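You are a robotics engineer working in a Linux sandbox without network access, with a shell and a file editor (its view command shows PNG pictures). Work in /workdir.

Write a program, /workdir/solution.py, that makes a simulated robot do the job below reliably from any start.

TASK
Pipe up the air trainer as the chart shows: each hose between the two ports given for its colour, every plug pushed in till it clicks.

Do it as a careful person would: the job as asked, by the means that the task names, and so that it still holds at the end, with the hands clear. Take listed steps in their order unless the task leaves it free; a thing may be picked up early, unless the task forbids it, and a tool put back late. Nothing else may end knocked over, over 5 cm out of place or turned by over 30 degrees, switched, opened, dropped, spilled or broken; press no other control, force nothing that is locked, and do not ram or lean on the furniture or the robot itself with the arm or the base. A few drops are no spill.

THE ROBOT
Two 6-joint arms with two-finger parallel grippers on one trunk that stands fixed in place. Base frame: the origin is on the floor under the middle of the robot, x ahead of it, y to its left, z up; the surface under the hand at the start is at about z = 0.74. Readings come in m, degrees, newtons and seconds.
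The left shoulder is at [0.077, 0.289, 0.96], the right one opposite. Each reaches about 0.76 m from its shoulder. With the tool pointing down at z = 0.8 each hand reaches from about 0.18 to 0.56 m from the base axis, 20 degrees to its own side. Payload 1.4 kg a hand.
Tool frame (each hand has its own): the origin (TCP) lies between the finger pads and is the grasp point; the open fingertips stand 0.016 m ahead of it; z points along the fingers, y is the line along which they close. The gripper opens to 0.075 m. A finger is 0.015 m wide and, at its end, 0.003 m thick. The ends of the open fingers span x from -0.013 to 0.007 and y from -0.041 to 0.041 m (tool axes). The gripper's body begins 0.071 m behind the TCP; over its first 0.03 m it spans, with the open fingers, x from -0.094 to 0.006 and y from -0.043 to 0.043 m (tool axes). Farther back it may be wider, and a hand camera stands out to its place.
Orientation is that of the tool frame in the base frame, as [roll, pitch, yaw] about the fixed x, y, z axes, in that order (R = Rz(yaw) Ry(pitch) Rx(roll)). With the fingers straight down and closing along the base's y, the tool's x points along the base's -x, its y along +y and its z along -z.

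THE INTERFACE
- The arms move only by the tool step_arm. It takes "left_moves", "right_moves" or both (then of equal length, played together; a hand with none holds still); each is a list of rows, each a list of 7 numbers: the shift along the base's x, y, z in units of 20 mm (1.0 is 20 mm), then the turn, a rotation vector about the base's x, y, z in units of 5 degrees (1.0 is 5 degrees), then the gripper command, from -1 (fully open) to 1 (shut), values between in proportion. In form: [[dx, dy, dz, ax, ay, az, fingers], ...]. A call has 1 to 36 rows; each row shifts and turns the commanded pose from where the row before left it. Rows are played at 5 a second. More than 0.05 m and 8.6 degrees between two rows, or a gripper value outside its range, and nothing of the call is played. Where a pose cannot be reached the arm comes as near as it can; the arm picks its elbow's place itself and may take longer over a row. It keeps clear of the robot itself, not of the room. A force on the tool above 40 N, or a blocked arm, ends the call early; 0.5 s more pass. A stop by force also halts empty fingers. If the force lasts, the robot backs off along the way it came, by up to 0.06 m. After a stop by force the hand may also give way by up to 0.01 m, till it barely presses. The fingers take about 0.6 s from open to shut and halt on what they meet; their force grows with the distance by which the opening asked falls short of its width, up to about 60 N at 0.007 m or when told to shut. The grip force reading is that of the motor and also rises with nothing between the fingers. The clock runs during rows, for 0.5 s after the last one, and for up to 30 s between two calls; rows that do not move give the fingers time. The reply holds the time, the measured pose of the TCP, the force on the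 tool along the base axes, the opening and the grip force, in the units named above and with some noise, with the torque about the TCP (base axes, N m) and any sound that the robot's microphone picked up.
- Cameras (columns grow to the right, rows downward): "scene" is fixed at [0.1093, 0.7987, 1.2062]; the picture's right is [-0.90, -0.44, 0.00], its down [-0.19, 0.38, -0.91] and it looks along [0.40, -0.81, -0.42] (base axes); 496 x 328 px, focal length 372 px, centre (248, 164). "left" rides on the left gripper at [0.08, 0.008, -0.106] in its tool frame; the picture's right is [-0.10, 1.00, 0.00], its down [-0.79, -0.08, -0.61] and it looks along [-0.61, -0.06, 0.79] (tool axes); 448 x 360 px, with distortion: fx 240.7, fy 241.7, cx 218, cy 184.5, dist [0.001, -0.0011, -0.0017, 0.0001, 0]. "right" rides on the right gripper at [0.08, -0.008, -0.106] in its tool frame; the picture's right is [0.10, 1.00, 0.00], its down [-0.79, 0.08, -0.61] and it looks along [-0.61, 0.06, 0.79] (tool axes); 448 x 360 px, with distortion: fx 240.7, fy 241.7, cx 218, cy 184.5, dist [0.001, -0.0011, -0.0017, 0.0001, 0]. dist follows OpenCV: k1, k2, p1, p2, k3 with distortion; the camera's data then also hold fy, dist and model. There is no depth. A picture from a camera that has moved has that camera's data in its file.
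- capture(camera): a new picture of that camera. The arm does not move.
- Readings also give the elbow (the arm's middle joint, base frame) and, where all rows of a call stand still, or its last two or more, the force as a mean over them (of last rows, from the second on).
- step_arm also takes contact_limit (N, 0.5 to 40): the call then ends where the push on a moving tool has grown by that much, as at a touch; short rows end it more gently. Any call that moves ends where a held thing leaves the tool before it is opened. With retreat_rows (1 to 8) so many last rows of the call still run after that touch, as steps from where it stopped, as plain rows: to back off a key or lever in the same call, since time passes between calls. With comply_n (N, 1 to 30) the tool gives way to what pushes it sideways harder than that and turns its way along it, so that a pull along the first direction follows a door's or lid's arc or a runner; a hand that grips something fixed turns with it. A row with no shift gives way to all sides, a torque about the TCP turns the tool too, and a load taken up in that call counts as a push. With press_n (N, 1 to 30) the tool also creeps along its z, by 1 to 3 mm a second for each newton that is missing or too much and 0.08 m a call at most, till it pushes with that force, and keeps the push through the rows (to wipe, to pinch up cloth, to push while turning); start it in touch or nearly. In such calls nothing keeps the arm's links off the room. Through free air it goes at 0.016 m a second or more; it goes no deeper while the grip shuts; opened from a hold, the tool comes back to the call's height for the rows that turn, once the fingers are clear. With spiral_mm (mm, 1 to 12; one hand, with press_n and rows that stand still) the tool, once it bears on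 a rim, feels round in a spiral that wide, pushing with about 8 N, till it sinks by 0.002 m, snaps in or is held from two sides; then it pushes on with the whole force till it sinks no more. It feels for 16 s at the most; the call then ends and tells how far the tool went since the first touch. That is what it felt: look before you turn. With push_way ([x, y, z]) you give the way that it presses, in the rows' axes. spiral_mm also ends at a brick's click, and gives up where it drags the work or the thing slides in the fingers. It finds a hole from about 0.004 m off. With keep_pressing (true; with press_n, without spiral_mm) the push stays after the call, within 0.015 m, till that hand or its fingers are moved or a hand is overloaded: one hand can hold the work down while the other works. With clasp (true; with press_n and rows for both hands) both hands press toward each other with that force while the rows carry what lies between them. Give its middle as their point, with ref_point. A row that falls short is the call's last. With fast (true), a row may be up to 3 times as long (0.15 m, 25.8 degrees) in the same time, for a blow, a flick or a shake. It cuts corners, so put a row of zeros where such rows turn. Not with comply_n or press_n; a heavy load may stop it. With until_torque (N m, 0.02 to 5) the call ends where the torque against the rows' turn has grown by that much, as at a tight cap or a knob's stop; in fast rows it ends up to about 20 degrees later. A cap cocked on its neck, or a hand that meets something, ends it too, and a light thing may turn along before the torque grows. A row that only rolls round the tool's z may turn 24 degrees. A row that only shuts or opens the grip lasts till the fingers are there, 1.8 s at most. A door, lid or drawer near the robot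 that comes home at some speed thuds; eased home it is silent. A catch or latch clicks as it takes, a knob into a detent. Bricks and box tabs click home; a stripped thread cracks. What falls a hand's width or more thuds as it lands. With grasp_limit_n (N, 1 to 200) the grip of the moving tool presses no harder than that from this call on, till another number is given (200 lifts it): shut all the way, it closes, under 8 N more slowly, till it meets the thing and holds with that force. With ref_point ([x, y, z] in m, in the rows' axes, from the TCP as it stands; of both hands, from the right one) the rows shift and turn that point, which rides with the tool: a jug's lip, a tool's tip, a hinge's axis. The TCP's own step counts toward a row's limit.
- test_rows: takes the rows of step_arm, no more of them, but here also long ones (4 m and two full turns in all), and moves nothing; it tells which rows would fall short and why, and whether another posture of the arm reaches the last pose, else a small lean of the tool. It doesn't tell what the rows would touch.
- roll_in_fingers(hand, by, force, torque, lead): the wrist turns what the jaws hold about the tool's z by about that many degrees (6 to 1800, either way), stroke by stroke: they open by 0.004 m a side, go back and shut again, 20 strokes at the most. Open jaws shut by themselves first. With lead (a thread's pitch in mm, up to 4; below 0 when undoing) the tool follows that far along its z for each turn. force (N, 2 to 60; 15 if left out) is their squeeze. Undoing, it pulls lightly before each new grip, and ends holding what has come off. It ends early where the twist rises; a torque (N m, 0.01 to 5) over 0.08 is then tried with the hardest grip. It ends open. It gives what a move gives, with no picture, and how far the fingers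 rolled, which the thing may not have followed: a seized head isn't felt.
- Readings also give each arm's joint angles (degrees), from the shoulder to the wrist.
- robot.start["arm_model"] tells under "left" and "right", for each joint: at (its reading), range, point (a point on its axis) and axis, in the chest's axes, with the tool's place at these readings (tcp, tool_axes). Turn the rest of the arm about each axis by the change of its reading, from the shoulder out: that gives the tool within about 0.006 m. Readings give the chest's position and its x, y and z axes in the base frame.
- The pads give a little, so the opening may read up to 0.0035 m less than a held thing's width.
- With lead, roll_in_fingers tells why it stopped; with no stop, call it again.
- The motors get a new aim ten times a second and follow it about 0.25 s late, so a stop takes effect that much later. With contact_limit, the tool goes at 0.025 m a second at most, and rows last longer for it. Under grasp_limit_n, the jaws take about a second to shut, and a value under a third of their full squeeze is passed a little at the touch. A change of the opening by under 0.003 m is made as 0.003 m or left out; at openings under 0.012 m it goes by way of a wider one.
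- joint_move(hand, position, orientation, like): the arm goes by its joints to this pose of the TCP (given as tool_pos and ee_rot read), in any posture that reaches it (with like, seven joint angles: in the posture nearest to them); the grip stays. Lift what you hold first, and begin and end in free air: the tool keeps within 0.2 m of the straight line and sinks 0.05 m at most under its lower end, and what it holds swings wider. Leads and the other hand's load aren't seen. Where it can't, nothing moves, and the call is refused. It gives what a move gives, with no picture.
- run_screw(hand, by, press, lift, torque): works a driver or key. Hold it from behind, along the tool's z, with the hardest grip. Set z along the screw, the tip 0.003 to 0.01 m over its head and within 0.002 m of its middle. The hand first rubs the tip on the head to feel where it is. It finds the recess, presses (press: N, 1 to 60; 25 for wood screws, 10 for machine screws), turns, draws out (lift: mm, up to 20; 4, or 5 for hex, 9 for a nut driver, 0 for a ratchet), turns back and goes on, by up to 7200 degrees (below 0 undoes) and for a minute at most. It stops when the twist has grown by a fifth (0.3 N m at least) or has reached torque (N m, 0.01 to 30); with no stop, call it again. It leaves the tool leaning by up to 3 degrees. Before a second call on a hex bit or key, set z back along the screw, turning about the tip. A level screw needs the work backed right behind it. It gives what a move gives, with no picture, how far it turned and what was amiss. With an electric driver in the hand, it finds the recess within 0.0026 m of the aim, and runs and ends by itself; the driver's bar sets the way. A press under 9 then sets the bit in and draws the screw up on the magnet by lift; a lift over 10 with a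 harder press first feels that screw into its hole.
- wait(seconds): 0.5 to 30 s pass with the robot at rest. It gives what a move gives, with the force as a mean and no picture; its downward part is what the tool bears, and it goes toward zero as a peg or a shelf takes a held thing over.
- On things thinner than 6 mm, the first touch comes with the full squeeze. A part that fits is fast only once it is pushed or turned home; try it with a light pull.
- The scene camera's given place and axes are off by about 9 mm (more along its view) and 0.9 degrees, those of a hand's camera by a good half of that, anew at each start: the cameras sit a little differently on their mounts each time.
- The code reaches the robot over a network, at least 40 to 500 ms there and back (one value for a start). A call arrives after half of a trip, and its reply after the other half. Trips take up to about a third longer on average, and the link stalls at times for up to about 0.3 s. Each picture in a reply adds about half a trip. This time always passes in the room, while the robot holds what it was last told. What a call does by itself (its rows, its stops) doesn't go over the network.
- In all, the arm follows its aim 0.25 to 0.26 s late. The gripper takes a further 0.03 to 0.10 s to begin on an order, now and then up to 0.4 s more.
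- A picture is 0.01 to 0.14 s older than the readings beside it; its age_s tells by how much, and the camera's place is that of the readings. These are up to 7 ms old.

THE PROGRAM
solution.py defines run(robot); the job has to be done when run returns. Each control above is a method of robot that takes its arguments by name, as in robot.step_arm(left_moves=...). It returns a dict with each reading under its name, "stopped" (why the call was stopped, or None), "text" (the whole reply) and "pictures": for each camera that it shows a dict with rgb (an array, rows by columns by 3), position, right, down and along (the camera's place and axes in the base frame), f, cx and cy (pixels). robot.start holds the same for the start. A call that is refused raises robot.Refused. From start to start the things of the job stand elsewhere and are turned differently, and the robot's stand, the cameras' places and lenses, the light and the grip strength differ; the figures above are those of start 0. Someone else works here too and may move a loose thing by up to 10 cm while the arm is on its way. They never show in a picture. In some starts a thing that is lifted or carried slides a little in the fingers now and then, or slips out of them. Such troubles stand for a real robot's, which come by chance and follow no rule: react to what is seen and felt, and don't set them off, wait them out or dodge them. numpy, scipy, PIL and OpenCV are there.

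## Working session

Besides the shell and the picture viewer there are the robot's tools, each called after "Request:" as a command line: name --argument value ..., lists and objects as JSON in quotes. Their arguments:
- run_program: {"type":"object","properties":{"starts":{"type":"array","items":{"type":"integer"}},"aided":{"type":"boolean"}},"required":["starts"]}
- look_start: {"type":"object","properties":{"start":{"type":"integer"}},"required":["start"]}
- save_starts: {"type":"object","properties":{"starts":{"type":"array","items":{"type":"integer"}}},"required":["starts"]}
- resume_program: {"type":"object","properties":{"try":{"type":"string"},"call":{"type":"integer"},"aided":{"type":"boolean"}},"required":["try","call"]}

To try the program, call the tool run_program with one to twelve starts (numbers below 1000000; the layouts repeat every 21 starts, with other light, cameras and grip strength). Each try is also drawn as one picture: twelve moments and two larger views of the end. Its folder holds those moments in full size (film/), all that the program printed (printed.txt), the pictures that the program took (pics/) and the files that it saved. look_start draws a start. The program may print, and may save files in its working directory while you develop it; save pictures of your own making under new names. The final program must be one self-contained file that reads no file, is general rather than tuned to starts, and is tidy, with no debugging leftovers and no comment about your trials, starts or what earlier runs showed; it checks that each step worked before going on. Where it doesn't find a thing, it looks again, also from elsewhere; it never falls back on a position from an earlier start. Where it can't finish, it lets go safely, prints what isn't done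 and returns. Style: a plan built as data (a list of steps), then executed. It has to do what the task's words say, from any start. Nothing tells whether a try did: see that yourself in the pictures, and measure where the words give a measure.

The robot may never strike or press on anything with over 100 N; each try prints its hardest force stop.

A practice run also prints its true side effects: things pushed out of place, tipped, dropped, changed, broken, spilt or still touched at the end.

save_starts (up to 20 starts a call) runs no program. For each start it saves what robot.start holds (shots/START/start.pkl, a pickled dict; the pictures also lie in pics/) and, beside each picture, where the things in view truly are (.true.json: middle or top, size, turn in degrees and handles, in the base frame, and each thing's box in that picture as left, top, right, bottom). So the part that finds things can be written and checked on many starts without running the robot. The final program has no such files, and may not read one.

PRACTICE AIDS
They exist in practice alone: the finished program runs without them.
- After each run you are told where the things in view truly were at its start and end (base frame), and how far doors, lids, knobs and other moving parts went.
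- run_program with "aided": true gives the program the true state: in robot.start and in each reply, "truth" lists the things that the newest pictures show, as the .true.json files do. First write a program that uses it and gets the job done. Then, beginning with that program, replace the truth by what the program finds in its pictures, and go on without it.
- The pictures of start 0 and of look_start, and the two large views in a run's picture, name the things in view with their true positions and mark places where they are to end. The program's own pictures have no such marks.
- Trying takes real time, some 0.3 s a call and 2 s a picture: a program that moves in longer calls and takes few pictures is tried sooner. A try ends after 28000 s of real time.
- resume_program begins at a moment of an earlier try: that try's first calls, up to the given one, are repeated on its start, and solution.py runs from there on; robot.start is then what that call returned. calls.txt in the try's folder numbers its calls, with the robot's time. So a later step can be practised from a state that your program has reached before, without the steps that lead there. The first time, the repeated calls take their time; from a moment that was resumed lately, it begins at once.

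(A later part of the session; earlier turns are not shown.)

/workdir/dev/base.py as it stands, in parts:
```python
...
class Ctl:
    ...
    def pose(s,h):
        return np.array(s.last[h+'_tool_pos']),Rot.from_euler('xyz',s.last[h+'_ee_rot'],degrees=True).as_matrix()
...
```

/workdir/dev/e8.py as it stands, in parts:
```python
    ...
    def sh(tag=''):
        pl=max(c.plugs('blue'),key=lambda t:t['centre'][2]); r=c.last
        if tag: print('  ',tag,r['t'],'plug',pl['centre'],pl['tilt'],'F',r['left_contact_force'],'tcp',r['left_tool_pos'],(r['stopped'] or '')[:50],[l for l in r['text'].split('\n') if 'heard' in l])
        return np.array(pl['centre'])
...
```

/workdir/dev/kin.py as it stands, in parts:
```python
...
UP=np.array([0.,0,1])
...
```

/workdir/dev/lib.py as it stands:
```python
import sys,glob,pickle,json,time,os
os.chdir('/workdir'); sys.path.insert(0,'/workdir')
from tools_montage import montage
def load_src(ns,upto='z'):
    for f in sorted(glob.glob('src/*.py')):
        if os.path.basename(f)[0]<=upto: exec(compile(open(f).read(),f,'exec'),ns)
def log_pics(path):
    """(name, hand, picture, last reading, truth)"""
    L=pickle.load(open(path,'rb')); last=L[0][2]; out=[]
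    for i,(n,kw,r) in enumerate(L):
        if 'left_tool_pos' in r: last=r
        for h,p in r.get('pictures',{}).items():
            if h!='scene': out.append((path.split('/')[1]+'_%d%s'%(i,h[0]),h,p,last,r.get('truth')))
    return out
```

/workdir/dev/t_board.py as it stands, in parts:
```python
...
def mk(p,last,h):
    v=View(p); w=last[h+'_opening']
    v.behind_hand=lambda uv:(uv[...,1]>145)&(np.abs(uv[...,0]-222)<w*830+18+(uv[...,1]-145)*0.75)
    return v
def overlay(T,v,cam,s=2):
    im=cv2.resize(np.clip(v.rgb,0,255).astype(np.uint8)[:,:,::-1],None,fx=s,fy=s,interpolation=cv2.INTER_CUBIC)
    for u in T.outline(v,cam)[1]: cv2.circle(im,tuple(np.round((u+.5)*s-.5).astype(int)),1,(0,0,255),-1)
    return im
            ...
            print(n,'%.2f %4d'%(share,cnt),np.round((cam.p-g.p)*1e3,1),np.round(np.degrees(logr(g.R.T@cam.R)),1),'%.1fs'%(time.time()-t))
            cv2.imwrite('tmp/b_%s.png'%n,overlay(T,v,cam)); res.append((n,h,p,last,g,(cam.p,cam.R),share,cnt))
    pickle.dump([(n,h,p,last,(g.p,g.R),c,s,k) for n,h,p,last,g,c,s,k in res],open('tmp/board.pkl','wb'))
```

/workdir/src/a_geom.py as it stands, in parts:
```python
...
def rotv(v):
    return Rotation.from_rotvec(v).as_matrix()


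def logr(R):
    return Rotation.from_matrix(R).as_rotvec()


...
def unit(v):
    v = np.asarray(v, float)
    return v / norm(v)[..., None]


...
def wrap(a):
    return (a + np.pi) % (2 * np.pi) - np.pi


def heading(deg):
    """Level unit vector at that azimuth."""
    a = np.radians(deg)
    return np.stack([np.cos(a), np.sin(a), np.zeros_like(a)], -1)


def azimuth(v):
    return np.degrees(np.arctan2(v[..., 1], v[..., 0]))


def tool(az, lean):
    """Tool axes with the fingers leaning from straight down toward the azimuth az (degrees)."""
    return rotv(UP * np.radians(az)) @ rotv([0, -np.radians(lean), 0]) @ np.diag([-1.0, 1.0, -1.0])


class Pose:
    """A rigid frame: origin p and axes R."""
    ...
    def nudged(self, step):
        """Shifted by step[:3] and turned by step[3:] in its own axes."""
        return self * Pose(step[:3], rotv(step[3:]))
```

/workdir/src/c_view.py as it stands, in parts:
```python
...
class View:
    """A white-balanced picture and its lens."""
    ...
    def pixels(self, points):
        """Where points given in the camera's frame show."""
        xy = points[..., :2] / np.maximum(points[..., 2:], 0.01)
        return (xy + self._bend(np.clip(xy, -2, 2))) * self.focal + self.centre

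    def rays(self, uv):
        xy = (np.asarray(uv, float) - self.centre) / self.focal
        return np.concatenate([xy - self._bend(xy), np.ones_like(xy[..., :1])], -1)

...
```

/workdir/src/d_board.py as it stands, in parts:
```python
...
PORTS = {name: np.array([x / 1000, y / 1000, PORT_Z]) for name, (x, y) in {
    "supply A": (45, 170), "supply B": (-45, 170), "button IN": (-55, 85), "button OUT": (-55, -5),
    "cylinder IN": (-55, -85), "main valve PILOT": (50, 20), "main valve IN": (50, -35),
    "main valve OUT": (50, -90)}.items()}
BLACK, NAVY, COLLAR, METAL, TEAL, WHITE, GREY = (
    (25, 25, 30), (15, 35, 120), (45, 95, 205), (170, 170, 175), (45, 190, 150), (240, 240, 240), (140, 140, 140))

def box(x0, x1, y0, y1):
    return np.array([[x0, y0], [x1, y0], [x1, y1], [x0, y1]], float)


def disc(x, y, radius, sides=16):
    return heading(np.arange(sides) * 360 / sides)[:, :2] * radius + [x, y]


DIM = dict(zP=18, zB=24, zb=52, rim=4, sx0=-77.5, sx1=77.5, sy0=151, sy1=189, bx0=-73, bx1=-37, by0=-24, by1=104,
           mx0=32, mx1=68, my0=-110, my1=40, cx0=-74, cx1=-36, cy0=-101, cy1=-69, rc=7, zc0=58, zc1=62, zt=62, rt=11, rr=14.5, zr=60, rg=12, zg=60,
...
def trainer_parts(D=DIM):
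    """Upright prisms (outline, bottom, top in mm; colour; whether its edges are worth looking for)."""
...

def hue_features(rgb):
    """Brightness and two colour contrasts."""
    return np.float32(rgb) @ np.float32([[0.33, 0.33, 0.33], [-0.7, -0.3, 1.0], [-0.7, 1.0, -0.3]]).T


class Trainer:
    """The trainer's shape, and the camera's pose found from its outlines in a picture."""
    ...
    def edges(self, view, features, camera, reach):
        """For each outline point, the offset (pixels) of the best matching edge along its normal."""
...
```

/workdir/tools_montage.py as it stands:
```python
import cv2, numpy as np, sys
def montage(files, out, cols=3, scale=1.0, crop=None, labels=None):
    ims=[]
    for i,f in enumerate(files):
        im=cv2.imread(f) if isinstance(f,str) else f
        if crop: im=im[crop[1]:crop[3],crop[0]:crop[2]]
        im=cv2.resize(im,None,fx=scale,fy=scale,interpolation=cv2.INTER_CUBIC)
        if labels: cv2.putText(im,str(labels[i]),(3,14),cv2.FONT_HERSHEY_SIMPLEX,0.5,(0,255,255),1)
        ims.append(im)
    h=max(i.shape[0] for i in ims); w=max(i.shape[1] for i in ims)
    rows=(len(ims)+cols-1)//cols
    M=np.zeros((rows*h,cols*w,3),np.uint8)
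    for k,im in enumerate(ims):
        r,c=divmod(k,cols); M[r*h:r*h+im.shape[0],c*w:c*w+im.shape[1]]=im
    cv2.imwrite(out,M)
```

View /workdir/tmp/m1.png

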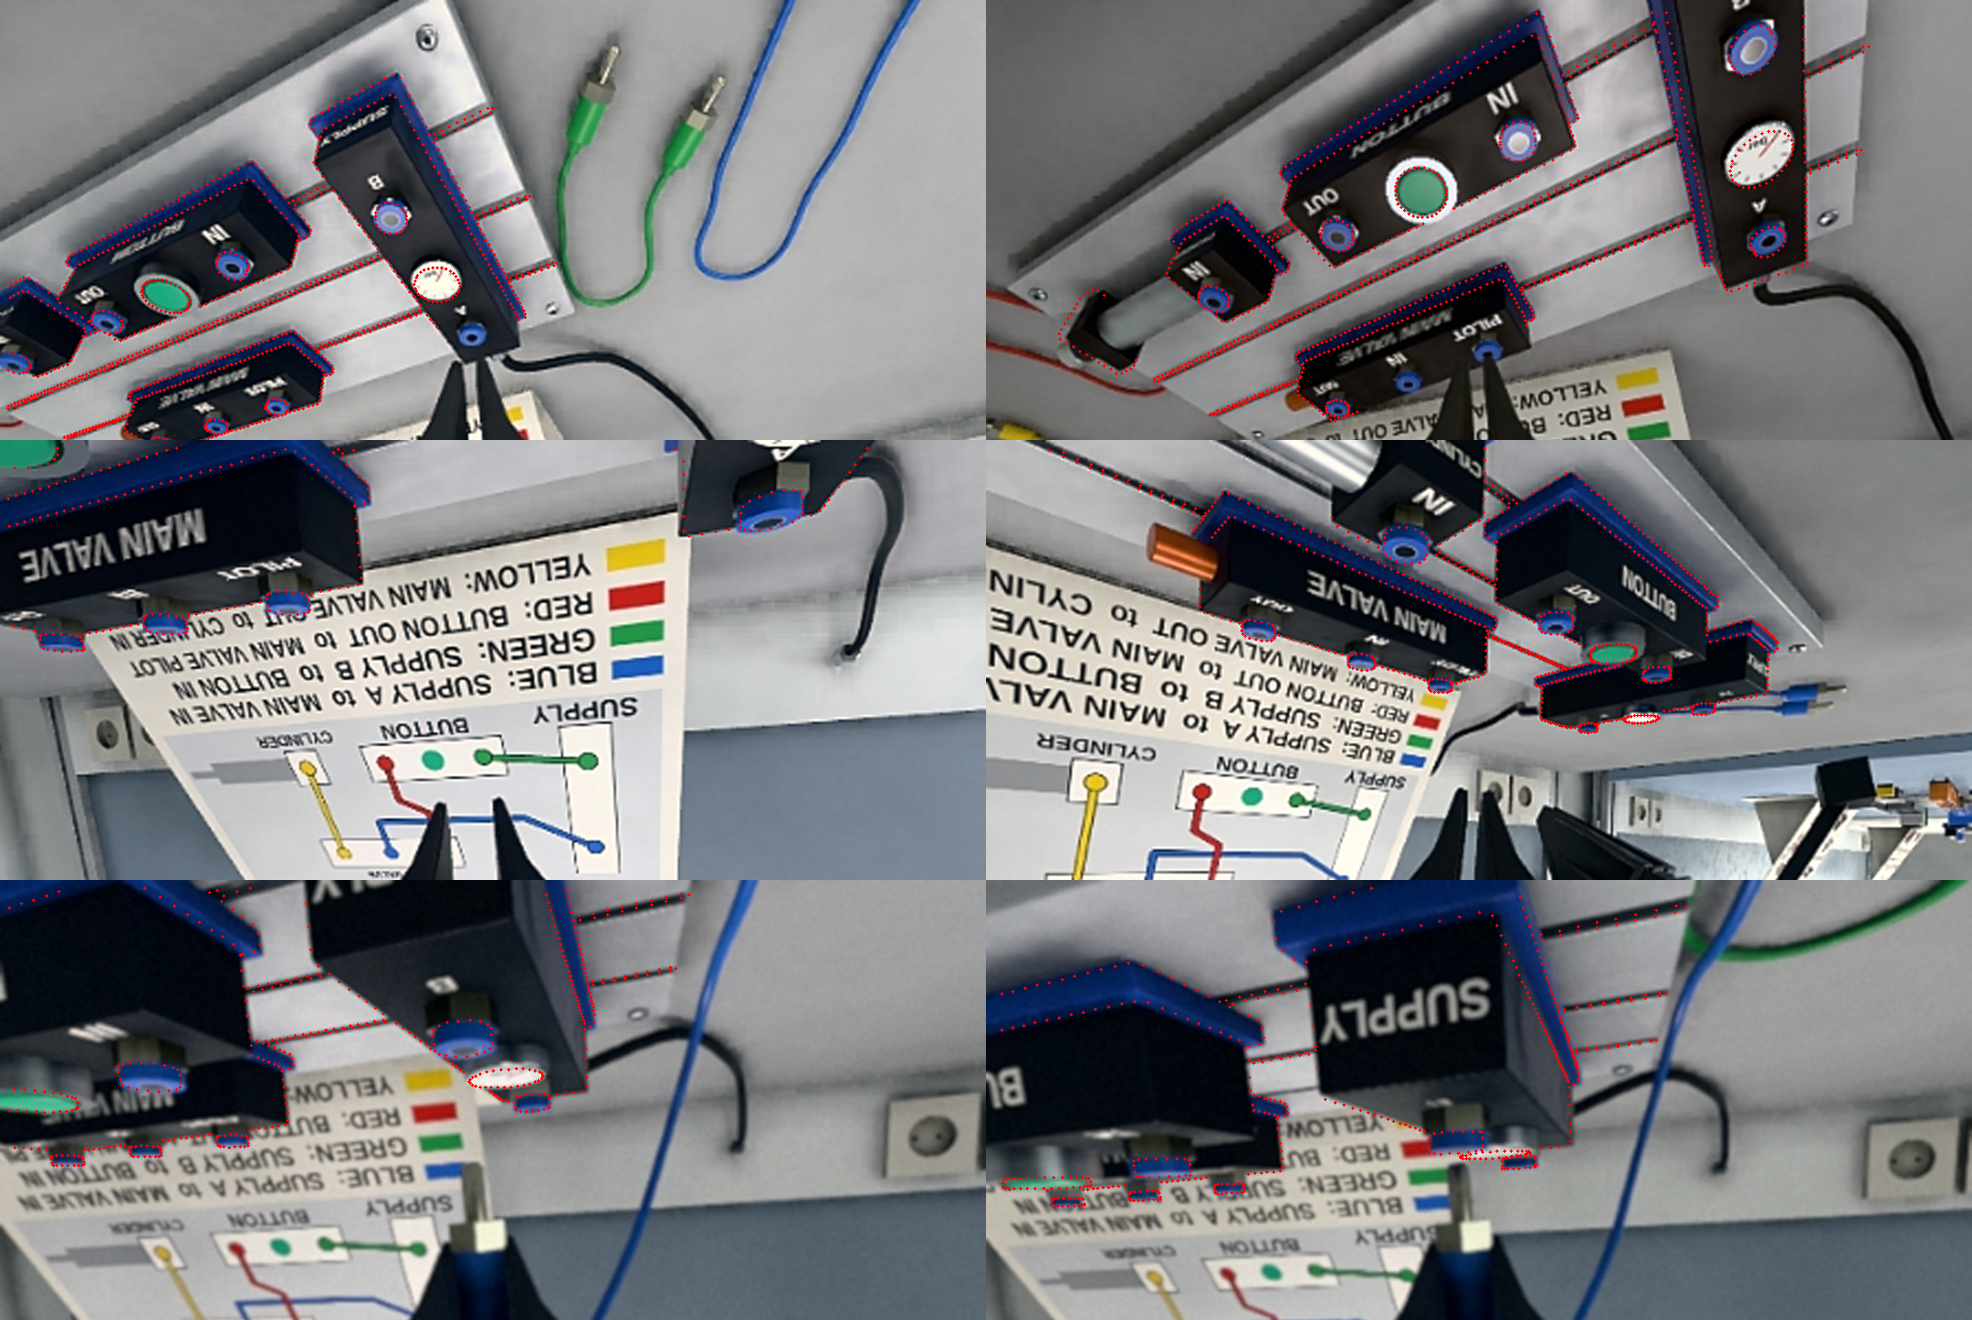

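```bash
cd /workdir; cat > dev/cal_board.py <<'E'
from t_board import *
import scipy.sparse as sp
from scipy.sparse.linalg import spsolve
R=[r for r in pickle.load(open('tmp/board.pkl','rb')) if r[7]>115 and r[6]>0.58 and '_0' not in r[0][-3:]]
D=dict(DIM); D.update(ey0=-190,ey1=-178,ex0=-72,ex1=-38)
fixed=['px','py','zc1']+[k+a for k in PORTS for a in 'xy']
if len(sys.argv)>1: fixed=['px','py','zc1','supply Ay','main valve OUTy','supply Bx']
N=[k for k in D if k not in fixed]
V=[mk(r[2],r[3],r[1]) for r in R]; C=[Pose(*r[5]) for r in R]; F=[cv2.GaussianBlur(hue_features(v.rgb),(0,0),0.6) for v in V]
key=[r[0].split('_')[1]+r[1] for r in R]; keys=sorted(set(key)); lens={k:np.zeros(3) for k in keys}
f0=V[0].focal.copy(); c0=V[0].centre.copy()
for it,reach in enumerate([4,4,3,3,3,2,2,2,2]):
    T=Trainer(trainer_parts(D)); dP=[]
    for k in N:
        E=dict(D); E[k]+=0.01; dP.append((Trainer(trainer_parts(E),T.counts).points-T.points)/0.01)
    dP=np.array(dP); n=len(N)+3*len(keys)+6*len(V); H=np.zeros((n,n)); g=np.zeros(n); sh=[]
    for i,v in enumerate(V):
        v.focal=f0*(1+lens[key[i]][0]); v.centre=c0+lens[key[i]][1:]
        cam=C[i]; idx,uv,nr,off,w=T.edges(v,F[i],cam,reach); P=T.points[idx]
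        J=np.zeros((len(idx),n))
        J[:,:len(N)]=np.array([dot(v.pixels(cam.inv()(P+d[idx]*0.01))-uv,nr)/0.01 for d in dP]).T
        a=len(N)+3*keys.index(key[i]); J[:,a]=dot(uv-v.centre,nr); J[:,a+1:a+3]=nr
        a=len(N)+3*len(keys)+6*i; J[:,a:a+6]=np.array([dot(v.pixels(cam.nudged(e*1e-5).inv()(P))-uv,nr)/1e-5 for e in np.eye(6)]).T
        sh.append(((np.abs(off)<0.7)&(w>.3)).mean())
        w=w/(1+(off/(0.35*reach))**2)**2; H+=J.T*w@J; g+=J.T*w@off
    H+=np.diag(np.r_[[1]*len(N),[1/0.03**2,1/5**2,1/5**2]*len(keys),[100]*(6*len(V))])
    s=np.linalg.solve(H,g)
    for j,k in enumerate(N): D[k]+=s[j]
    for j,k in enumerate(keys): lens[k]+=s[len(N)+3*j:][:3]
    for i in range(len(V)): C[i]=C[i].nudged(s[len(N)+3*len(keys)+6*i:][:6])
    print(it,np.mean(sh))
print({k:round(float(D[k]),2) for k in N})
for k in keys: print(k,lens[k].round(4))
for r,v,c in zip(R,V,C): cv2.imwrite('tmp/b_%s.png'%r[0],overlay(T,v,c))
E
cd dev; python3 cal_board.py; python3 cal_board.py free | grep zP
```

```text
0 0.6241888387078831
1 0.8262080346528541
2 0.8627637948298956
3 0.8772727525523849
4 0.888234598652216
5 0.8930081076309895
6 0.8896483856439561
7 0.8881325414827591
8 0.8874618254671093
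{'zP': 17.99, 'zB': 25.24, 'zb': 51.5, 'rim': 3.96, 'sx0': -77.61, 'sx1': 77.31, 'sy0': 150.37, 'sy1': 189.63, 'bx0': -73.72, 'bx1': -36.57, 'by0': -23.52, 'by1': 103.53, 'mx0': 31.37, 'mx1': 68.4, 'my0': -110.6, 'my1': 40.37, 'cx0': -73.66, 'cx1': -36.67, 'cy0': -101.63, 'cy1': -68.68, 'rc': 7.61, 'zc0': 57.92, 'zt': 61.73, 'rt': 9.97, 'rr': 14.5, 'zr': 60.53, 'rg': 13.25, 'zg': 58.5, 'g0': -50.19, 'g1': -0.09, 'g2': 49.95, 'gw': 3.32, 'ex0': -71.6, 'ex1': -38.7, 'ey0': -189.73, 'ey1': -175.5}
start0left [-0.0027 -0.3735 -0.4378]
start0right [ 0.0025 -0.5755 -0.0292]
start13left [-1.0000e-04 -1.1189e+00  8.8200e-02]
start13right [-0.0047 -0.1864  1.4066]
start19left [ 0.001  -0.7017  0.7834]
start19right [-1.0000e-04 -3.0850e-01  1.3408e+00]
start1left [ 0.0015 -0.2813  0.6297]
start1right [-0.01    0.9159  0.2537]
start3left [ 0.0009 -0.5974  0.4696]
start3right [ 0.0042 -0.0846  0.4895]
start4left [-0.0035 -1.246  -0.9184]
start4right [-0.0035 -0.2895  0.252 ]
start9left [ 0.0019 -0.6479  0.8569]
start9right [-0.0061 -0.4015  0.7337]
{'zP': 17.97, 'zB': 25.22, 'zb': 51.5, 'rim': 3.96, 'sx0': -77.58, 'sx1': 77.54, 'sy0': 150.37, 'sy1': 189.65, 'bx0': -73.68, 'bx1': -36.52, 'by0': -23.57, 'by1': 103.52, 'mx0': 31.5, 'mx1': 68.56, 'my0': -110.69, 'my1': 40.3, 'cx0': -73.62, 'cx1': -36.61, 'cy0': -101.7, 'cy1': -68.73, 'rc': 7.62, 'zc0': 57.92, 'zt': 61.75, 'rt': 9.97, 'rr': 14.5, 'zr': 60.56, 'rg': 13.26, 'zg': 58.56, 'g0': -50.13, 'g1': 0.02, 'g2': 50.11, 'gw': 3.32, 'ex0': -71.56, 'ex1': -38.64, 'ey0': -189.82, 'ey1': -175.58, 'supply Ax': 45.42, 'supply By': 169.98, 'button INx': -54.96, 'button INy': 85.02, 'button OUTx': -54.94, 'button OUTy': -4.99, 'cylinder INx': -54.91, 'cylinder INy': -85.09, 'main valve PILOTx': 50.14, 'main valve PILOTy': 19.82, 'main valve INx':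 50.03, 'main valve INy': -35.14, 'main valve OUTx': 50.13}
```

```bash
cd /workdir; cat > src/b_arm.py <<'E'

class Arm:
    """Kinematics of one arm, from the model that the robot gives at the start."""

    def __init__(self, start, side):
        model, used = start["arm_model"][side], [0, 1, 3, 4, 5, 6]
        chest = np.array(start["chest position"])
        self.home, self.limits = (np.radians(np.array(model[k])[used]) for k in ("at", "range"))
        self.points, self.axes = np.array(model["point"])[used] + chest, unit(np.array(model["axis"])[used])
        self.tool = Pose(model["tcp"] + chest, Rotation.from_matrix(np.array(model["tool_axes"]).T).as_matrix())
        P, A = self.points, self.axes
        wrist = P[4] + A[4] * dot(P[5] - P[4], A[4])
        self.wrist, self.base = self.tool.inv()(wrist), np.r_[P[0, :2], P[1, 2]]
        flat = [complex(dot(b - a, np.cross(A[1], UP)), b[2] - a[2])
                for a, b in zip([self.base, *P[1:4]], [*P[1:4], wrist])]
        self.shoulder, self.links = flat[0], np.abs(flat[1:])
        self.zero = self._angles(self.tool)[0]
        self.sign = np.array([np.sign(wrap(self._angles(self.forward(self.home + 0.05 * e))[0] - self.zero) @ e)
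                              for e in np.eye(6)])

    def _frames(self, q):
        frames = [Pose(np.zeros(3), np.eye(3))]
        for point, R in zip(self.points, rotv(self.axes * (q - self.home)[:, None])):
            frames.append(frames[-1] * Pose(point - R @ point, R))
        return frames

    def forward(self, q):
        return self._frames(q)[-1] * self.tool

    def jacobian(self, q):
        frames = self._frames(q)
        tcp = frames[-1](self.tool.p)
        return np.array([np.r_[np.cross(f.R @ a, tcp - f(p)), f.R @ a]
                         for f, p, a in zip(frames, self.points, self.axes)]).T

    def _angles(self, pose):
        wrist = pose(self.wrist) - self.base
        out = heading(azimuth(wrist))
        z = pose.R[:, 2]
        yaw, pitch = np.arcsin(np.clip(dot(z, np.cross(UP, out)), -1, 1)), np.arctan2(z[2], dot(z, out))
        a, b, c = self.links
        v = dot(wrist, out) + 1j * wrist[2] - self.shoulder - c * np.exp(1j * pitch)
        upper = np.angle(v) + np.arccos(np.clip((a * a + abs(v) ** 2 - b * b) / (2 * a * abs(v)), -1, 1))
        fore = np.angle(v - a * np.exp(1j * upper))
        across = out * np.sin(pitch) - UP * np.cos(pitch)
        roll = np.arctan2(dot(np.cross(across, pose.R[:, 0]), z), dot(across, pose.R[:, 0]))
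        return np.array([np.radians(azimuth(wrist)), upper, fore - upper, pitch - fore, yaw, roll]), a + b - abs(v)

    def inverse(self, pose):
        """Joint angles for a tool pose, and the least room left: degrees to a limit, or mm to full stretch."""
        angles, spare = self._angles(pose)
        middle = self.limits.mean(1)
        q = middle + wrap(self.home + self.sign * (angles - self.zero) - middle)
        return q, min(np.degrees(np.abs(self.limits - middle[:, None])[:, 0] - np.abs(q - middle)).min(), spare * 1000)

E
cat > dev/reach2.py <<'E'
from lib import *
load_src(globals(),'b')
S=pickle.load(open('shots/0/start.pkl','rb')); A=Arm(S,'left')
print(A.links,A.wrist,A.shoulder)
for lean,z in ((-30,.76),(-30,.82),(0,.76),(15,.76)):
  print('lean',lean,z,' feasible azimuth intervals (margin>6), left hand')
  for x in (0.28,0.32,0.36,0.40,0.44,0.5,0.56):
    row=[]
    for y in (-0.15,-0.05,0.05,0.15,0.25,0.35,0.45,0.55):
        ok=[a for a in range(-180,180,10) if A.inverse(Pose([x,y,z],tool(a,lean)))[1]>6]
        iv=[];
        for a in ok:
            if iv and iv[-1][1]==a-10: iv[-1][1]=a
            else: iv.append([a,a])
        row.append(('%.2f:'%y+','.join('%d..%d'%tuple(i) for i in iv)).ljust(24))
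    print(x,''.join(row))
E
cd dev; python3 reach2.py
```

```text
[0.26399784 0.25223059 0.07393055] [-4.39952047e-02  4.40354019e-05 -1.66366862e-01] (0.01998123053325655+0j)
lean -30 0.76  feasible azimuth intervals (margin>6), left hand
0.28 -0.15:-180..-160,30..50 -0.05:-180..-120,0..60  0.05:-170..80           0.15:-160..100          0.25:-150..120          0.35:-120..150          0.45:-100..160          0.55:-80..170           
0.32 -0.15:-180..-160,40..60 -0.05:-170..-120,20..70 0.05:-170..-80,-10..80  0.15:-160..100          0.25:-140..120          0.35:-120..140          0.45:-100..160          0.55:-80..10,80..170    
0.36 -0.15:-170..-160,50..60 -0.05:-170..-130,30..70 0.05:-160..-90,10..80   0.15:-150..100          0.25:-140..120          0.35:-120..140          0.45:-100..150          0.55:-80..-10,90..160   
0.4 -0.15:-170..-170,60..60 -0.05:-160..-130,40..70 0.05:-160..-100,30..80  0.15:-150..-70,20..100  0.25:-130..-30,10..120  0.35:-120..-10,30..130  0.45:-100..-20,70..150  0.55:-80..-30,100..160  
0.44 -0.15:-170..-170,70..70 -0.05:-160..-140,60..70 0.05:-150..-110,40..90  0.15:-140..-80,40..100  0.25:-130..-60,40..110  0.35:-110..-40,60..130  0.45:-100..-40,80..140  0.55:-90..-40,110..150  
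0.5 -0.15:                  -0.05:-150..-150,80..80 0.05:-150..-120,70..90  0.15:-140..-100,60..100 0.25:-130..-80,70..110  0.35:-110..-70,80..130  0.45:-100..-60,100..140 0.55:-90..-70,120..150  
0.56 -0.15:                  -0.05:                  0.05:-140..-140,90..90  0.15:-130..-120,80..100 0.25:-120..-100,90..110 0.35:-110..-90,100..120 0.45:-100..-80,120..130 0.55:-90..-90,140..140  
lean -30 0.82  feasible azimuth intervals (margin>6), left hand
0.28 -0.15:-180..-160,30..50 -0.05:-180..-130,10..60 0.05:-170..-80,-10..80  0.15:-160..100          0.25:-150..120          0.35:-120..150          0.45:-100..160          0.55:-80..10,90..170    
0.32 -0.15:-180..-160,40..60 -0.05:-170..-130,20..70 0.05:-170..-90,10..80   0.15:-160..100          0.25:-140..120          0.35:-120..140          0.45:-100..160          0.55:-80..-10,90..170   
0.36 -0.15:-170..-160,50..60 -0.05:-170..-130,30..70 0.05:-160..-100,20..80  0.15:-150..-60,10..100  0.25:-140..120          0.35:-120..140          0.45:-100..-10,60..150  0.55:-80..-20,100..160  
0.4 -0.15:-170..-170,60..60 -0.05:-160..-140,40..70 0.05:-160..-110,40..80  0.15:-150..-80,30..100  0.25:-130..-50,30..120  0.35:-120..-30,50..130  0.45:-100..-30,80..150  0.55:-80..-40,110..160  
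0.44 -0.15:-170..-170,70..70 -0.05:-160..-140,60..70 0.05:-150..-110,50..90  0.15:-140..-90,50..100  0.25:-130..-70,50..110  0.35:-110..-50,70..130  0.45:-100..-50,90..140  0.55:-90..-50,110..150  
0.5 -0.15:                  -0.05:-150..-150,80..80 0.05:-150..-130,70..90  0.15:-140..-100,70..100 0.25:-130..-80,70..110  0.35:-110..-70,80..130  0.45:-100..-70,100..140 0.55:-90..-70,130..150  
0.56 -0.15:                  -0.05:                  0.05:-140..-140,90..90  0.15:-130..-120,80..100 0.25:-120..-100,90..110 0.35:-110..-90,100..120 0.45:-100..-80,120..130 0.55:-90..-90,140..140  
lean 0 0.76  feasible azimuth intervals (margin>6), left hand
0.28 -0.15:-180..-120,-10..50-0.05:-170..50          0.05:-160..70           0.15:-150..80           0.25:-130..100          0.35:-100..130          0.45:-80..150           0.55:-70..160           
0.32 -0.15:-170..-150,30..50 -0.05:-170..60          0.05:-160..70           0.15:-140..80           0.25:-130..110          0.35:-100..130          0.45:-80..140           0.55:-70..160           
0.36 -0.15:-170..-170,60..60 -0.05:-160..60          0.05:-150..70           0.15:-140..90           0.25:-120..110          0.35:-110..120          0.45:-90..140           0.55:-70..150           
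0.4 -0.15:                  -0.05:-160..-70,-20..70 0.05:-150..80           0.15:-140..90           0.25:-120..110          0.35:-110..120          0.45:-90..140           0.55:-80..150           
0.44 -0.15:                  -0.05:-150..-120,40..70 0.05:-150..80           0.15:-130..90           0.25:-120..110          0.35:-110..120          0.45:-90..130           0.55:-80..150           
0.5 -0.15:                  -0.05:                  0.05:-140..-100,40..80  0.15:-130..90           0.25:-120..110          0.35:-110..120          0.45:-90..130           0.55:-80..-40,100..140  
0.56 -0.15:                  -0.05:                  0.05:                   0.15:-130..-110,70..90  0.25:-120..-70,50..110  0.35:-110..-50,70..120  0.45:-90..-70,110..130  0.55:                   
lean 15 0.76  feasible azimuth intervals (margin>6), left hand
0.28 -0.15:-170..40          -0.05:-160..50          0.05:-150..60           0.15:-140..70           0.25:-120..90           0.35:-90..120           0.45:-70..140           0.55:-60..150           
0.32 -0.15:-170..50          -0.05:-160..50          0.05:-150..60           0.15:-140..80           0.25:-120..100          0.35:-100..120          0.45:-80..140           0.55:-60..150           
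0.36 -0.15:-100..-10         -0.05:-160..60          0.05:-150..70           0.15:-130..80           0.25:-120..100          0.35:-100..120          0.45:-80..130           0.55:-70..150           
0.4 -0.15:                  -0.05:-150..60          0.05:-140..70           0.15:-130..80           0.25:-110..100          0.35:-100..110          0.45:-80..130           0.55:-70..140           
0.44 -0.15:                  -0.05:-150..60          0.05:-140..70           0.15:-130..80           0.25:-110..100          0.35:-100..110          0.45:-80..130           0.55:-70..140           
0.5 -0.15:                  -0.05:                  0.05:-140..80           0.15:-130..90           0.25:-110..100          0.35:-100..110          0.45:-90..130           0.55:-80..140           
0.56 -0.15:                  -0.05:                  0.05:                   0.15:-120..90           0.25:-110..100          0.35:-100..110          0.45:-90..120           0.55:                   
```

```bash
cd /workdir; python3 - <<'E'
import re
s=open('src/d_board.py').read()
a=s.index('DIM = dict'); b=s.index('def hue_features')
new='''def trainer_parts():
    """Upright prisms: outline, bottom and top (mm), colour, and whether its edges are worth looking for."""
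    parts = [(box(-100, 100, -225, 225), 0, 18, METAL, False),
             (box(-69, -41, -176, -101.5), 24, 50, METAL, False),
             (box(-71.5, -38.5, -189.7, -175.5), 18, 51.5, BLACK, True),
             (box(43, 57, -132, -110.5), 31, 45, COPPER, False),
             (disc(-55, 40, 14.5), 51.5, 60.5, GREY, False), (disc(-55, 40, 10), 60.5, 61.8, TEAL, True),
             (disc(0, 170, 14), 51.5, 58.4, DARK, False), (disc(0, 170, 13.2), 58.4, 58.5, WHITE, True)]
    parts += [(box(x - 3.3, x + 3.3, -225, 225), 18, 18.05, DARK, True) for x in (-50, 0, 50)]
    for block in ([-77.5, 77.5, 150.4, 189.6], [-73.5, -36.5, -23.5, 103.5],
                  [31.5, 68.5, -110.5, 40.5], [-73.5, -36.5, -101.5, -68.5]):
        parts += [(box(*np.add(block, [-4, 4, -4, 4])), 18, 25.2, NAVY, True), (box(*block), 25.2, 51.5, BLACK, True)]
    for x, y, z in np.array(list(PORTS.values())) * 1000:
        parts += [(disc(x, y, 7.8, 8), 51.5, z - 4, DARK, False), (disc(x, y, 7.6), z - 4, z, COLLAR, True)]
    return parts


'''
s=s[:a]+new+s[b:]
s=s.replace('''BLACK, NAVY, COLLAR, METAL, TEAL, WHITE, GREY = (
    (25, 25, 30), (15, 35, 120), (45, 95, 205), (170, 170, 175), (45, 190, 150), (240, 240, 240), (140, 140, 140))''','''BLACK, DARK, GREY, METAL, WHITE = (25, 25, 30), (60, 60, 60), (140, 140, 140), (170, 170, 175), (240, 240, 240)
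NAVY, COLLAR, TEAL, COPPER = (15, 35, 120), (45, 95, 205), (45, 190, 150), (190, 100, 50)''')
open('src/d_board.py','w').write(s)
E
cd dev; python3 t_board.py > ../tmp/tb.txt; grep -v "_0[lr]" ../tmp/tb.txt | head -50; cd ..; python3 - <<'E'
from tools_montage import *
import glob
ims=[]
for f in ['runs/012_start1/pics/002_left.png','runs/012_start3/pics/002_left.png','runs/012_start13/pics/003_right.png','runs/011_start0/pics/008_left.png']:
    ims.append(cv2.imread(f)[130:210,170:270])
for n in (0,5,7,10):
    im=cv2.imread('shots/%d/pics/000_left.png'%n); ims+= [im[130:210,110:210],im[130:210,230:330]]
montage(ims,'tmp/m1.png',4,4)
E
```

```text
012_start1_2l 0.98  860 [-3.3  1.8 -1.5] [-1.1 -1.1  1.4] 0.9s
012_start1_3r 0.92  369 [-3.5  5.6 15.1] [ 1.4 -1.3 -0.6] 0.5s
012_start1_5l 0.96  983 [-4.5 -0.2 -3. ] [-1.2 -1.3  1.6] 1.2s
012_start1_6r 0.95  916 [-8.   3.7  9.8] [ 0.8 -1.2 -1.1] 0.9s
012_start1_8l 0.83  150 [-2.6  0.1 -1.4] [-0.9 -1.5  1.3] 0.2s
012_start1_9r 0.93  774 [-13.4  -2.3   4.6] [ 1.5 -1.2 -0.4] 0.8s
012_start1_11l 0.97  627 [-1.7  0.6 -0.9] [-0.9 -1.2  2. ] 0.6s
012_start1_12r 0.88  282 [-11.4  -0.7   0.6] [ 0.8 -0.9 -1.1] 0.4s
012_start13_2l 0.98  774 [-3.4  0.1 -1.1] [ 0.9 -0.3 -0. ] 0.8s
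012_start13_3r 0.96  544 [ 4.6 -1.  10.2] [ 4.9  1.  -4.2] 0.5s
012_start13_5l 0.93 1035 [-2.7  3.5 -2.9] [ 0.8 -0.   0.5] 1.1s
012_start13_6r 0.95  905 [ 4.6 -5.4  8.1] [ 4.9  0.8 -5. ] 0.8s
012_start13_8l 0.90  207 [ 0.1  4.4 -7.7] [ 1.2 -0.1  0.8] 0.3s
012_start13_9r 0.94  720 [ 3.1 -7.7 -1.8] [ 5.4  1.5 -2.7] 0.9s
012_start13_11l 0.93  776 [-1.   3.3 -7.7] [ 0.9  0.1 -0.4] 0.8s
012_start13_12r 0.88  338 [  2.8 -10.4  -3.1] [ 5.7  1.6 -4.7] 0.4s
012_start19_2l 0.99  823 [-5.2 -1.1  8.4] [-0.  -1.2 -0.1] 0.7s
012_start19_3r 0.92  487 [ 2.4  1.  -4.6] [-0.7 -0.   0.8] 0.5s
012_start19_5l 0.93 1034 [-6.1  1.2  7.1] [-0.  -1.4  0.3] 1.0s
012_start19_6r 0.93  925 [ 1.   3.6 -3.6] [-0.7  0.   0.3] 0.8s
012_start19_8l 0.87  207 [-9.8  2.3  1.5] [ 0.9 -1.4  0.5] 0.2s
012_start19_9r 0.94  754 [ 0.3  4.3 -0.6] [-0.5 -0.1  0. ] 0.9s
012_start19_11l 0.94  753 [-8.   5.1  1.7] [-0.2 -1.   0.2] 0.7s
012_start19_12r 0.93  258 [3.5 1.8 1.7] [0.1 0.1 0.4] 0.3s
012_start3_2l 0.97  422 [-12.6  -0.    1.2] [-3.   2.8  0.2] 0.4s
012_start3_3r 0.97  778 [-5.6 -2.8 -3.2] [-3.2  0.7  4.6] 0.8s
012_start3_5l 0.98  994 [-14.1  -2.4  -0.1] [-3.3  2.6  0.1] 1.1s
012_start3_6r 0.95  955 [-8.1 -2.4 -3.9] [-2.6  0.7  4. ] 0.9s
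012_start3_8l 0.93  204 [-14.6  -3.5   1.1] [-3.1  2.  -1. ] 0.3s
012_start3_9r 0.97  709 [-7.  -4.3  0.5] [-3.1  0.6  2.1] 0.9s
012_start3_11l 0.97  828 [-12.4   2.7   1.3] [-2.5  2.6  1.3] 0.8s
012_start3_12r 0.85  244 [-5.1 -8.3  1.9] [-2.1  1.2  3.1] 0.3s
012_start4_2l 0.98  570 [-15.8   1.1  -6.4] [-5.9  2.1 -0.2] 0.6s
012_start4_3r 0.97  677 [-1.8  2.2 11.2] [ 2.2  1.  -1.7] 0.6s
012_start4_5l 0.95 1068 [-15.9  -3.8  -6.4] [-6.   1.3 -0.2] 1.0s
012_start4_6r 0.96  957 [-1.1 -1.5 10.7] [ 2.2  1.  -2.1] 1.0s
012_start4_8l 0.93  119 [-10.6  -5.6   4. ] [-5.4  0.8 -1.8] 0.2s
012_start4_9r 0.97  766 [-6.3 -5.5  2.9] [ 2.5  1.  -1.3] 0.8s
012_start4_11l 0.97  743 [-10.5  -1.4   1.8] [-5.2  1.5  2.4] 0.9s
012_start4_12r 0.95  323 [-6.  -6.7  2.9] [ 3.1  1.1 -2. ] 0.3s
012_start9_2l 0.96  566 [-8.8  0.6 -0.6] [-3.1  1.6  0.2] 0.5s
012_start9_3r 0.97  655 [ 1.1 -5.4  3.5] [ 0.4  1.1 -0.5] 0.7s
012_start9_5l 0.93 1053 [-9.9 -2.8 -1.1] [-3.1  1.   0.3] 1.0s
012_start9_6r 0.94  933 [ 4.1 -6.8  1.8] [ 0.5  1.1 -0.8] 0.8s
012_start9_8l 0.94  167 [-11.   -4.1   4.7] [-2.4  0.9 -0.7] 0.2s
012_start9_9r 0.94  735 [ 3.9 -6.3  0.4] [ 0.5  1.1 -0.7] 0.8s
012_start9_11l 0.96  768 [-8.7 -0.1  2.9] [-2.5  1.3  1.6] 0.7s
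012_start9_12r 0.89  268 [ 3.9 -9.4  1.6] [ 1.3  1.3 -0.9] 0.3s
004_start0_4l 0.95  255 [-3.9 -3.4 -2.3] [-0.8  2.1 -1.5] 0.3s
004_start0_7l 0.97  363 [-3.4 -6.2 -5.9] [-1.7  2.2 -1.2] 0.4s
```

View /workdir/tmp/m1.png

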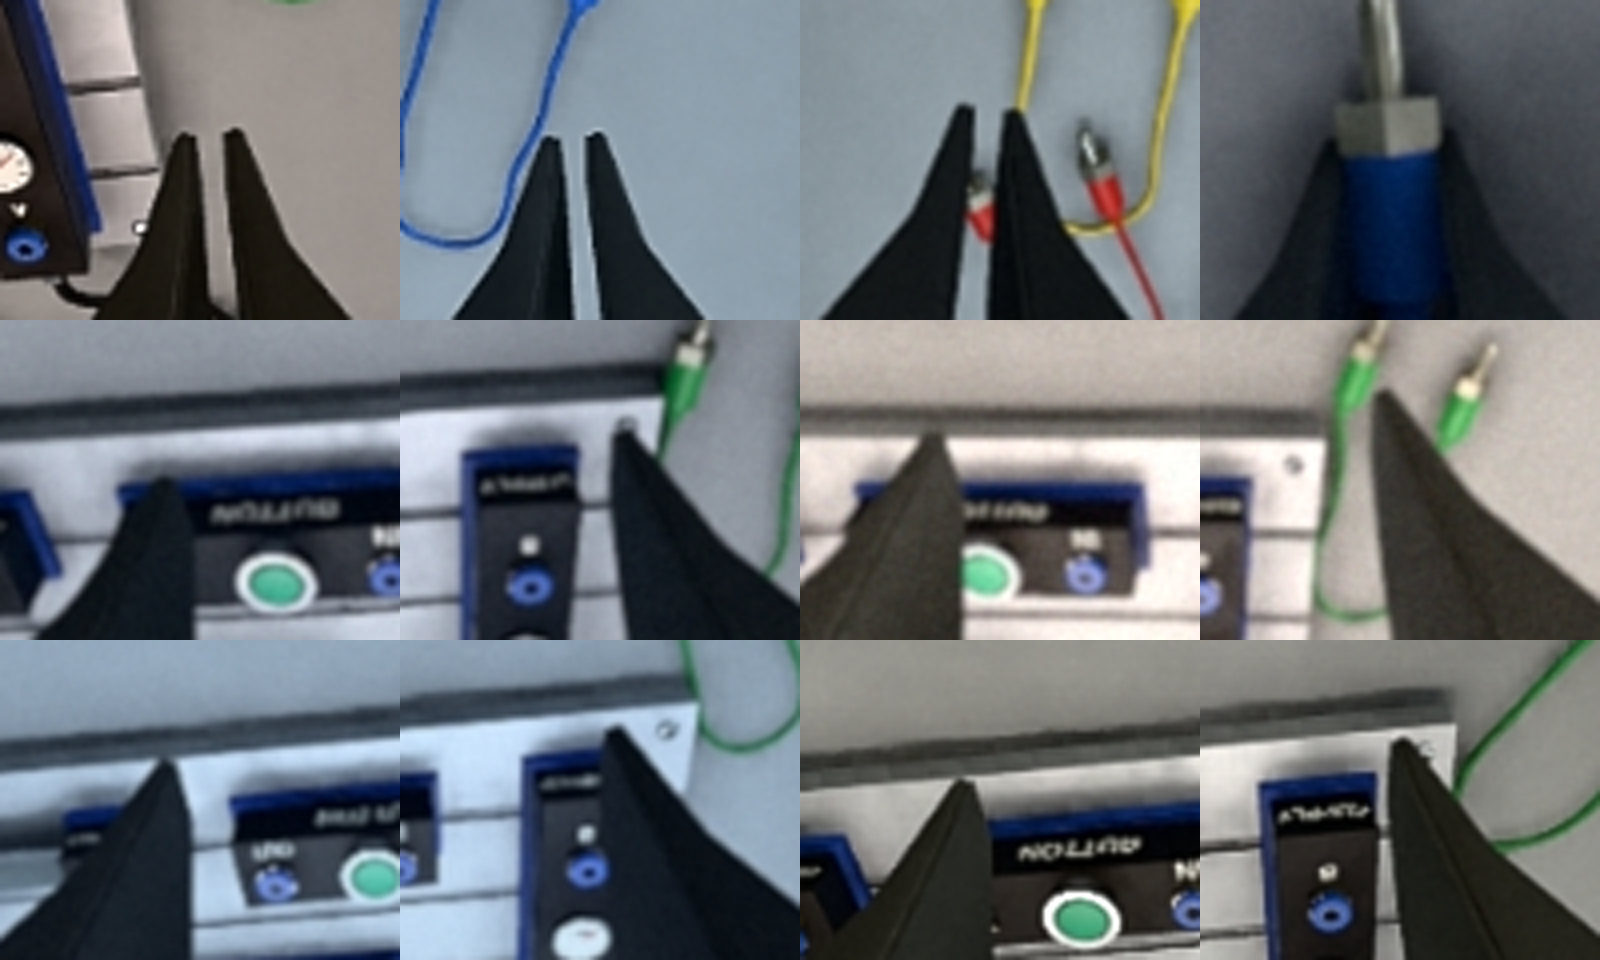

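```bash
cd /workdir; cat > dev/t_tips.py <<'E'
from lib import *
load_src(globals(),'d')
def fingertip(view, near):
    x0, y0 = np.round(near).astype(int) - 22
    patch = cv2.resize(view.rgb[y0:y0 + 45, x0:x0 + 45].max(2), None, fx=4, fy=4, interpolation=cv2.INTER_CUBIC)
    dark, light = np.percentile(patch[-40:], 10), np.median(patch[:80])
    labels = cv2.connectedComponents(np.uint8(patch < (dark + light) / 2))[1]
    finger = labels == np.bincount(labels[-1], minlength=2)[1:].argmax() + 1
    rows, cols = np.nonzero(finger)
    if light < dark + 40 or not len(rows) or not 8 < rows.min() < 140:
        return None
    top = rows.min()
    if not (10 < finger[top + 10].sum() < 40 and finger[top + 30].sum() < 65):
        return None
    return (np.array([cols[rows < top + 12].mean(), top]) + 0.5) / 4 - 0.5 + [x0, y0]
out=[]
for n in range(40):
    S=pickle.load(open('shots/%d/start.pkl'%n,'rb'))
    for h in ('left','right'):
        v=View(S['pictures'][h]); T=Pose(S[h+'_tool_pos'],Rotation.from_euler('xyz',S[h+'_ee_rot'],degrees=True).as_matrix())
        M=T.inv()*v.pose; w=S[h+'_opening']
        P=np.array([[-0.004,s*(w/2+0.0015),0.016] for s in (-1,1)])
        pr=v.pixels(M.inv()(P)); t=[fingertip(v,p) for p in pr]
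        if n<2: print(h,M.p.round(4),np.degrees(logr(M.R)).round(2),pr.round(1))
        if t[0] is None or t[1] is None: continue
        r=v.rays(np.array(t))@M.R.T
        # depths such that difference is the tool's y
        d=np.linalg.lstsq(np.c_[-r[0],r[1]],P[1]-P[0],rcond=None)[0]
        s=(P[1,1]-P[0,1])/(r[1]/(r[1]@unit(r.sum(0)*[1,0,1]))-r[0]/(r[0]@unit(r.sum(0)*[1,0,1])))[1]
        a=[M.p+s*x/(x@unit(r.sum(0)*[1,0,1])) for x in r]
        out.append(np.r_[(a[0]+a[1])/2,a[1]-a[0]]); print(n,h,(out[-1]*1e3).round(1))
out=np.array(out); print(len(out),np.median(out,0)*1e3,out.mean(0)*1e3,out.std(0)*1e3)
E
cd dev; python3 t_tips.py
```

```text
left [ 0.0796  0.0077 -0.1061] [-28.38 -31.47  91.85] [[157.2 175.8]
 [283.6 165.4]]
right [ 0.0801 -0.0073 -0.1053] [-30.58 -27.79  81.2 ] [[152.5 166.9]
 [279.2 176.9]]
left [ 0.08    0.0079 -0.1062] [-28.45 -31.28  91.65] [[156.  176.5]
 [282.1 166.5]]
right [ 0.0795 -0.0068 -0.1053] [-30.57 -27.58  80.99] [[150.7 166.3]
 [277.8 176.8]]
1 right [ 3.6 -3.6 24.4 -0.4 78.  -0.2]
3 left [ 0.3 -3.  18.7 -0.5 77.9 -0.3]
4 right [ 3.  -4.  23.5  0.6 78.   0.3]
5 left [ 8.9 -5.  16.1 -0.6 78.  -0.3]
7 right [ 6.3 -0.9 16.6 -0.5 78.  -0.3]
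9 left [ 3.9 -0.5 16.7  0.5 78.   0.3]
10 left [ 3.8 -1.6 16.4 -0.3 78.  -0.2]
12 left [ 7.3  1.6 16.4  0.1 78.1  0.1]
13 left [ 2.4 -0.6 12.6  0.  77.9  0. ]
13 right [ 5.  -0.1 18.6 -0.5 77.9 -0.3]
15 right [-5.5 -3.5 17.7 -0.7 78.  -0.5]
16 right [ 1.4 -5.3 16.5 -0.4 78.1 -0.3]
17 left [ 2.6 -0.6 19.9 -0.6 78.  -0.4]
17 right [ 6.6 -4.8 11.7  0.  78.   0. ]
21 left [14.8  5.7  3.4  0.3 78.1  0.2]
22 right [ 6.3  1.  20.2  0.  77.9  0. ]
24 left [ 5.6  1.5 13.7  0.4 77.9  0.3]
24 right [ 3.1 -2.4 13.6  0.6 77.9  0.4]
26 right [ 8.4 -3.  14.   0.3 77.9  0.2]
27 left [ 2.8 -0.6 10.2  0.5 78.   0.3]
27 right [ 6.1 -0.2 15.9 -0.4 78.  -0.2]
30 right [ 6.  -0.8 19.   0.1 78.1  0.1]
31 left [ 8.2  5.7 16.  -0.  78.  -0. ]
32 left [ 3.6 -0.1 22.3 -0.7 78.1 -0.4]
33 right [ 8.7 -1.3 16.  -0.1 78.  -0.1]
35 left [ 0.9  3.  22.2 -0.3 78.1 -0.2]
37 right [ 4.7 -1.5 14.  -0.2 77.9 -0.1]
39 left [ 6.8 -0.5  8.4  0.3 78.   0.2]
39 right [ 6.1 -3.3 16.6 -0.1 78.  -0. ]
29 [ 4.96850163e+00 -7.80160442e-01  1.63679571e+01 -7.69283199e-02
  7.80000000e+01 -4.69180952e-02] [ 4.88197313e+00 -9.87712545e-01  1.62481387e+01 -8.28399450e-02
  7.79931034e+01 -5.01784899e-02] [3.51503735 2.71141334 4.39587635 0.40465527 0.06913772 0.2501507 ]
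```

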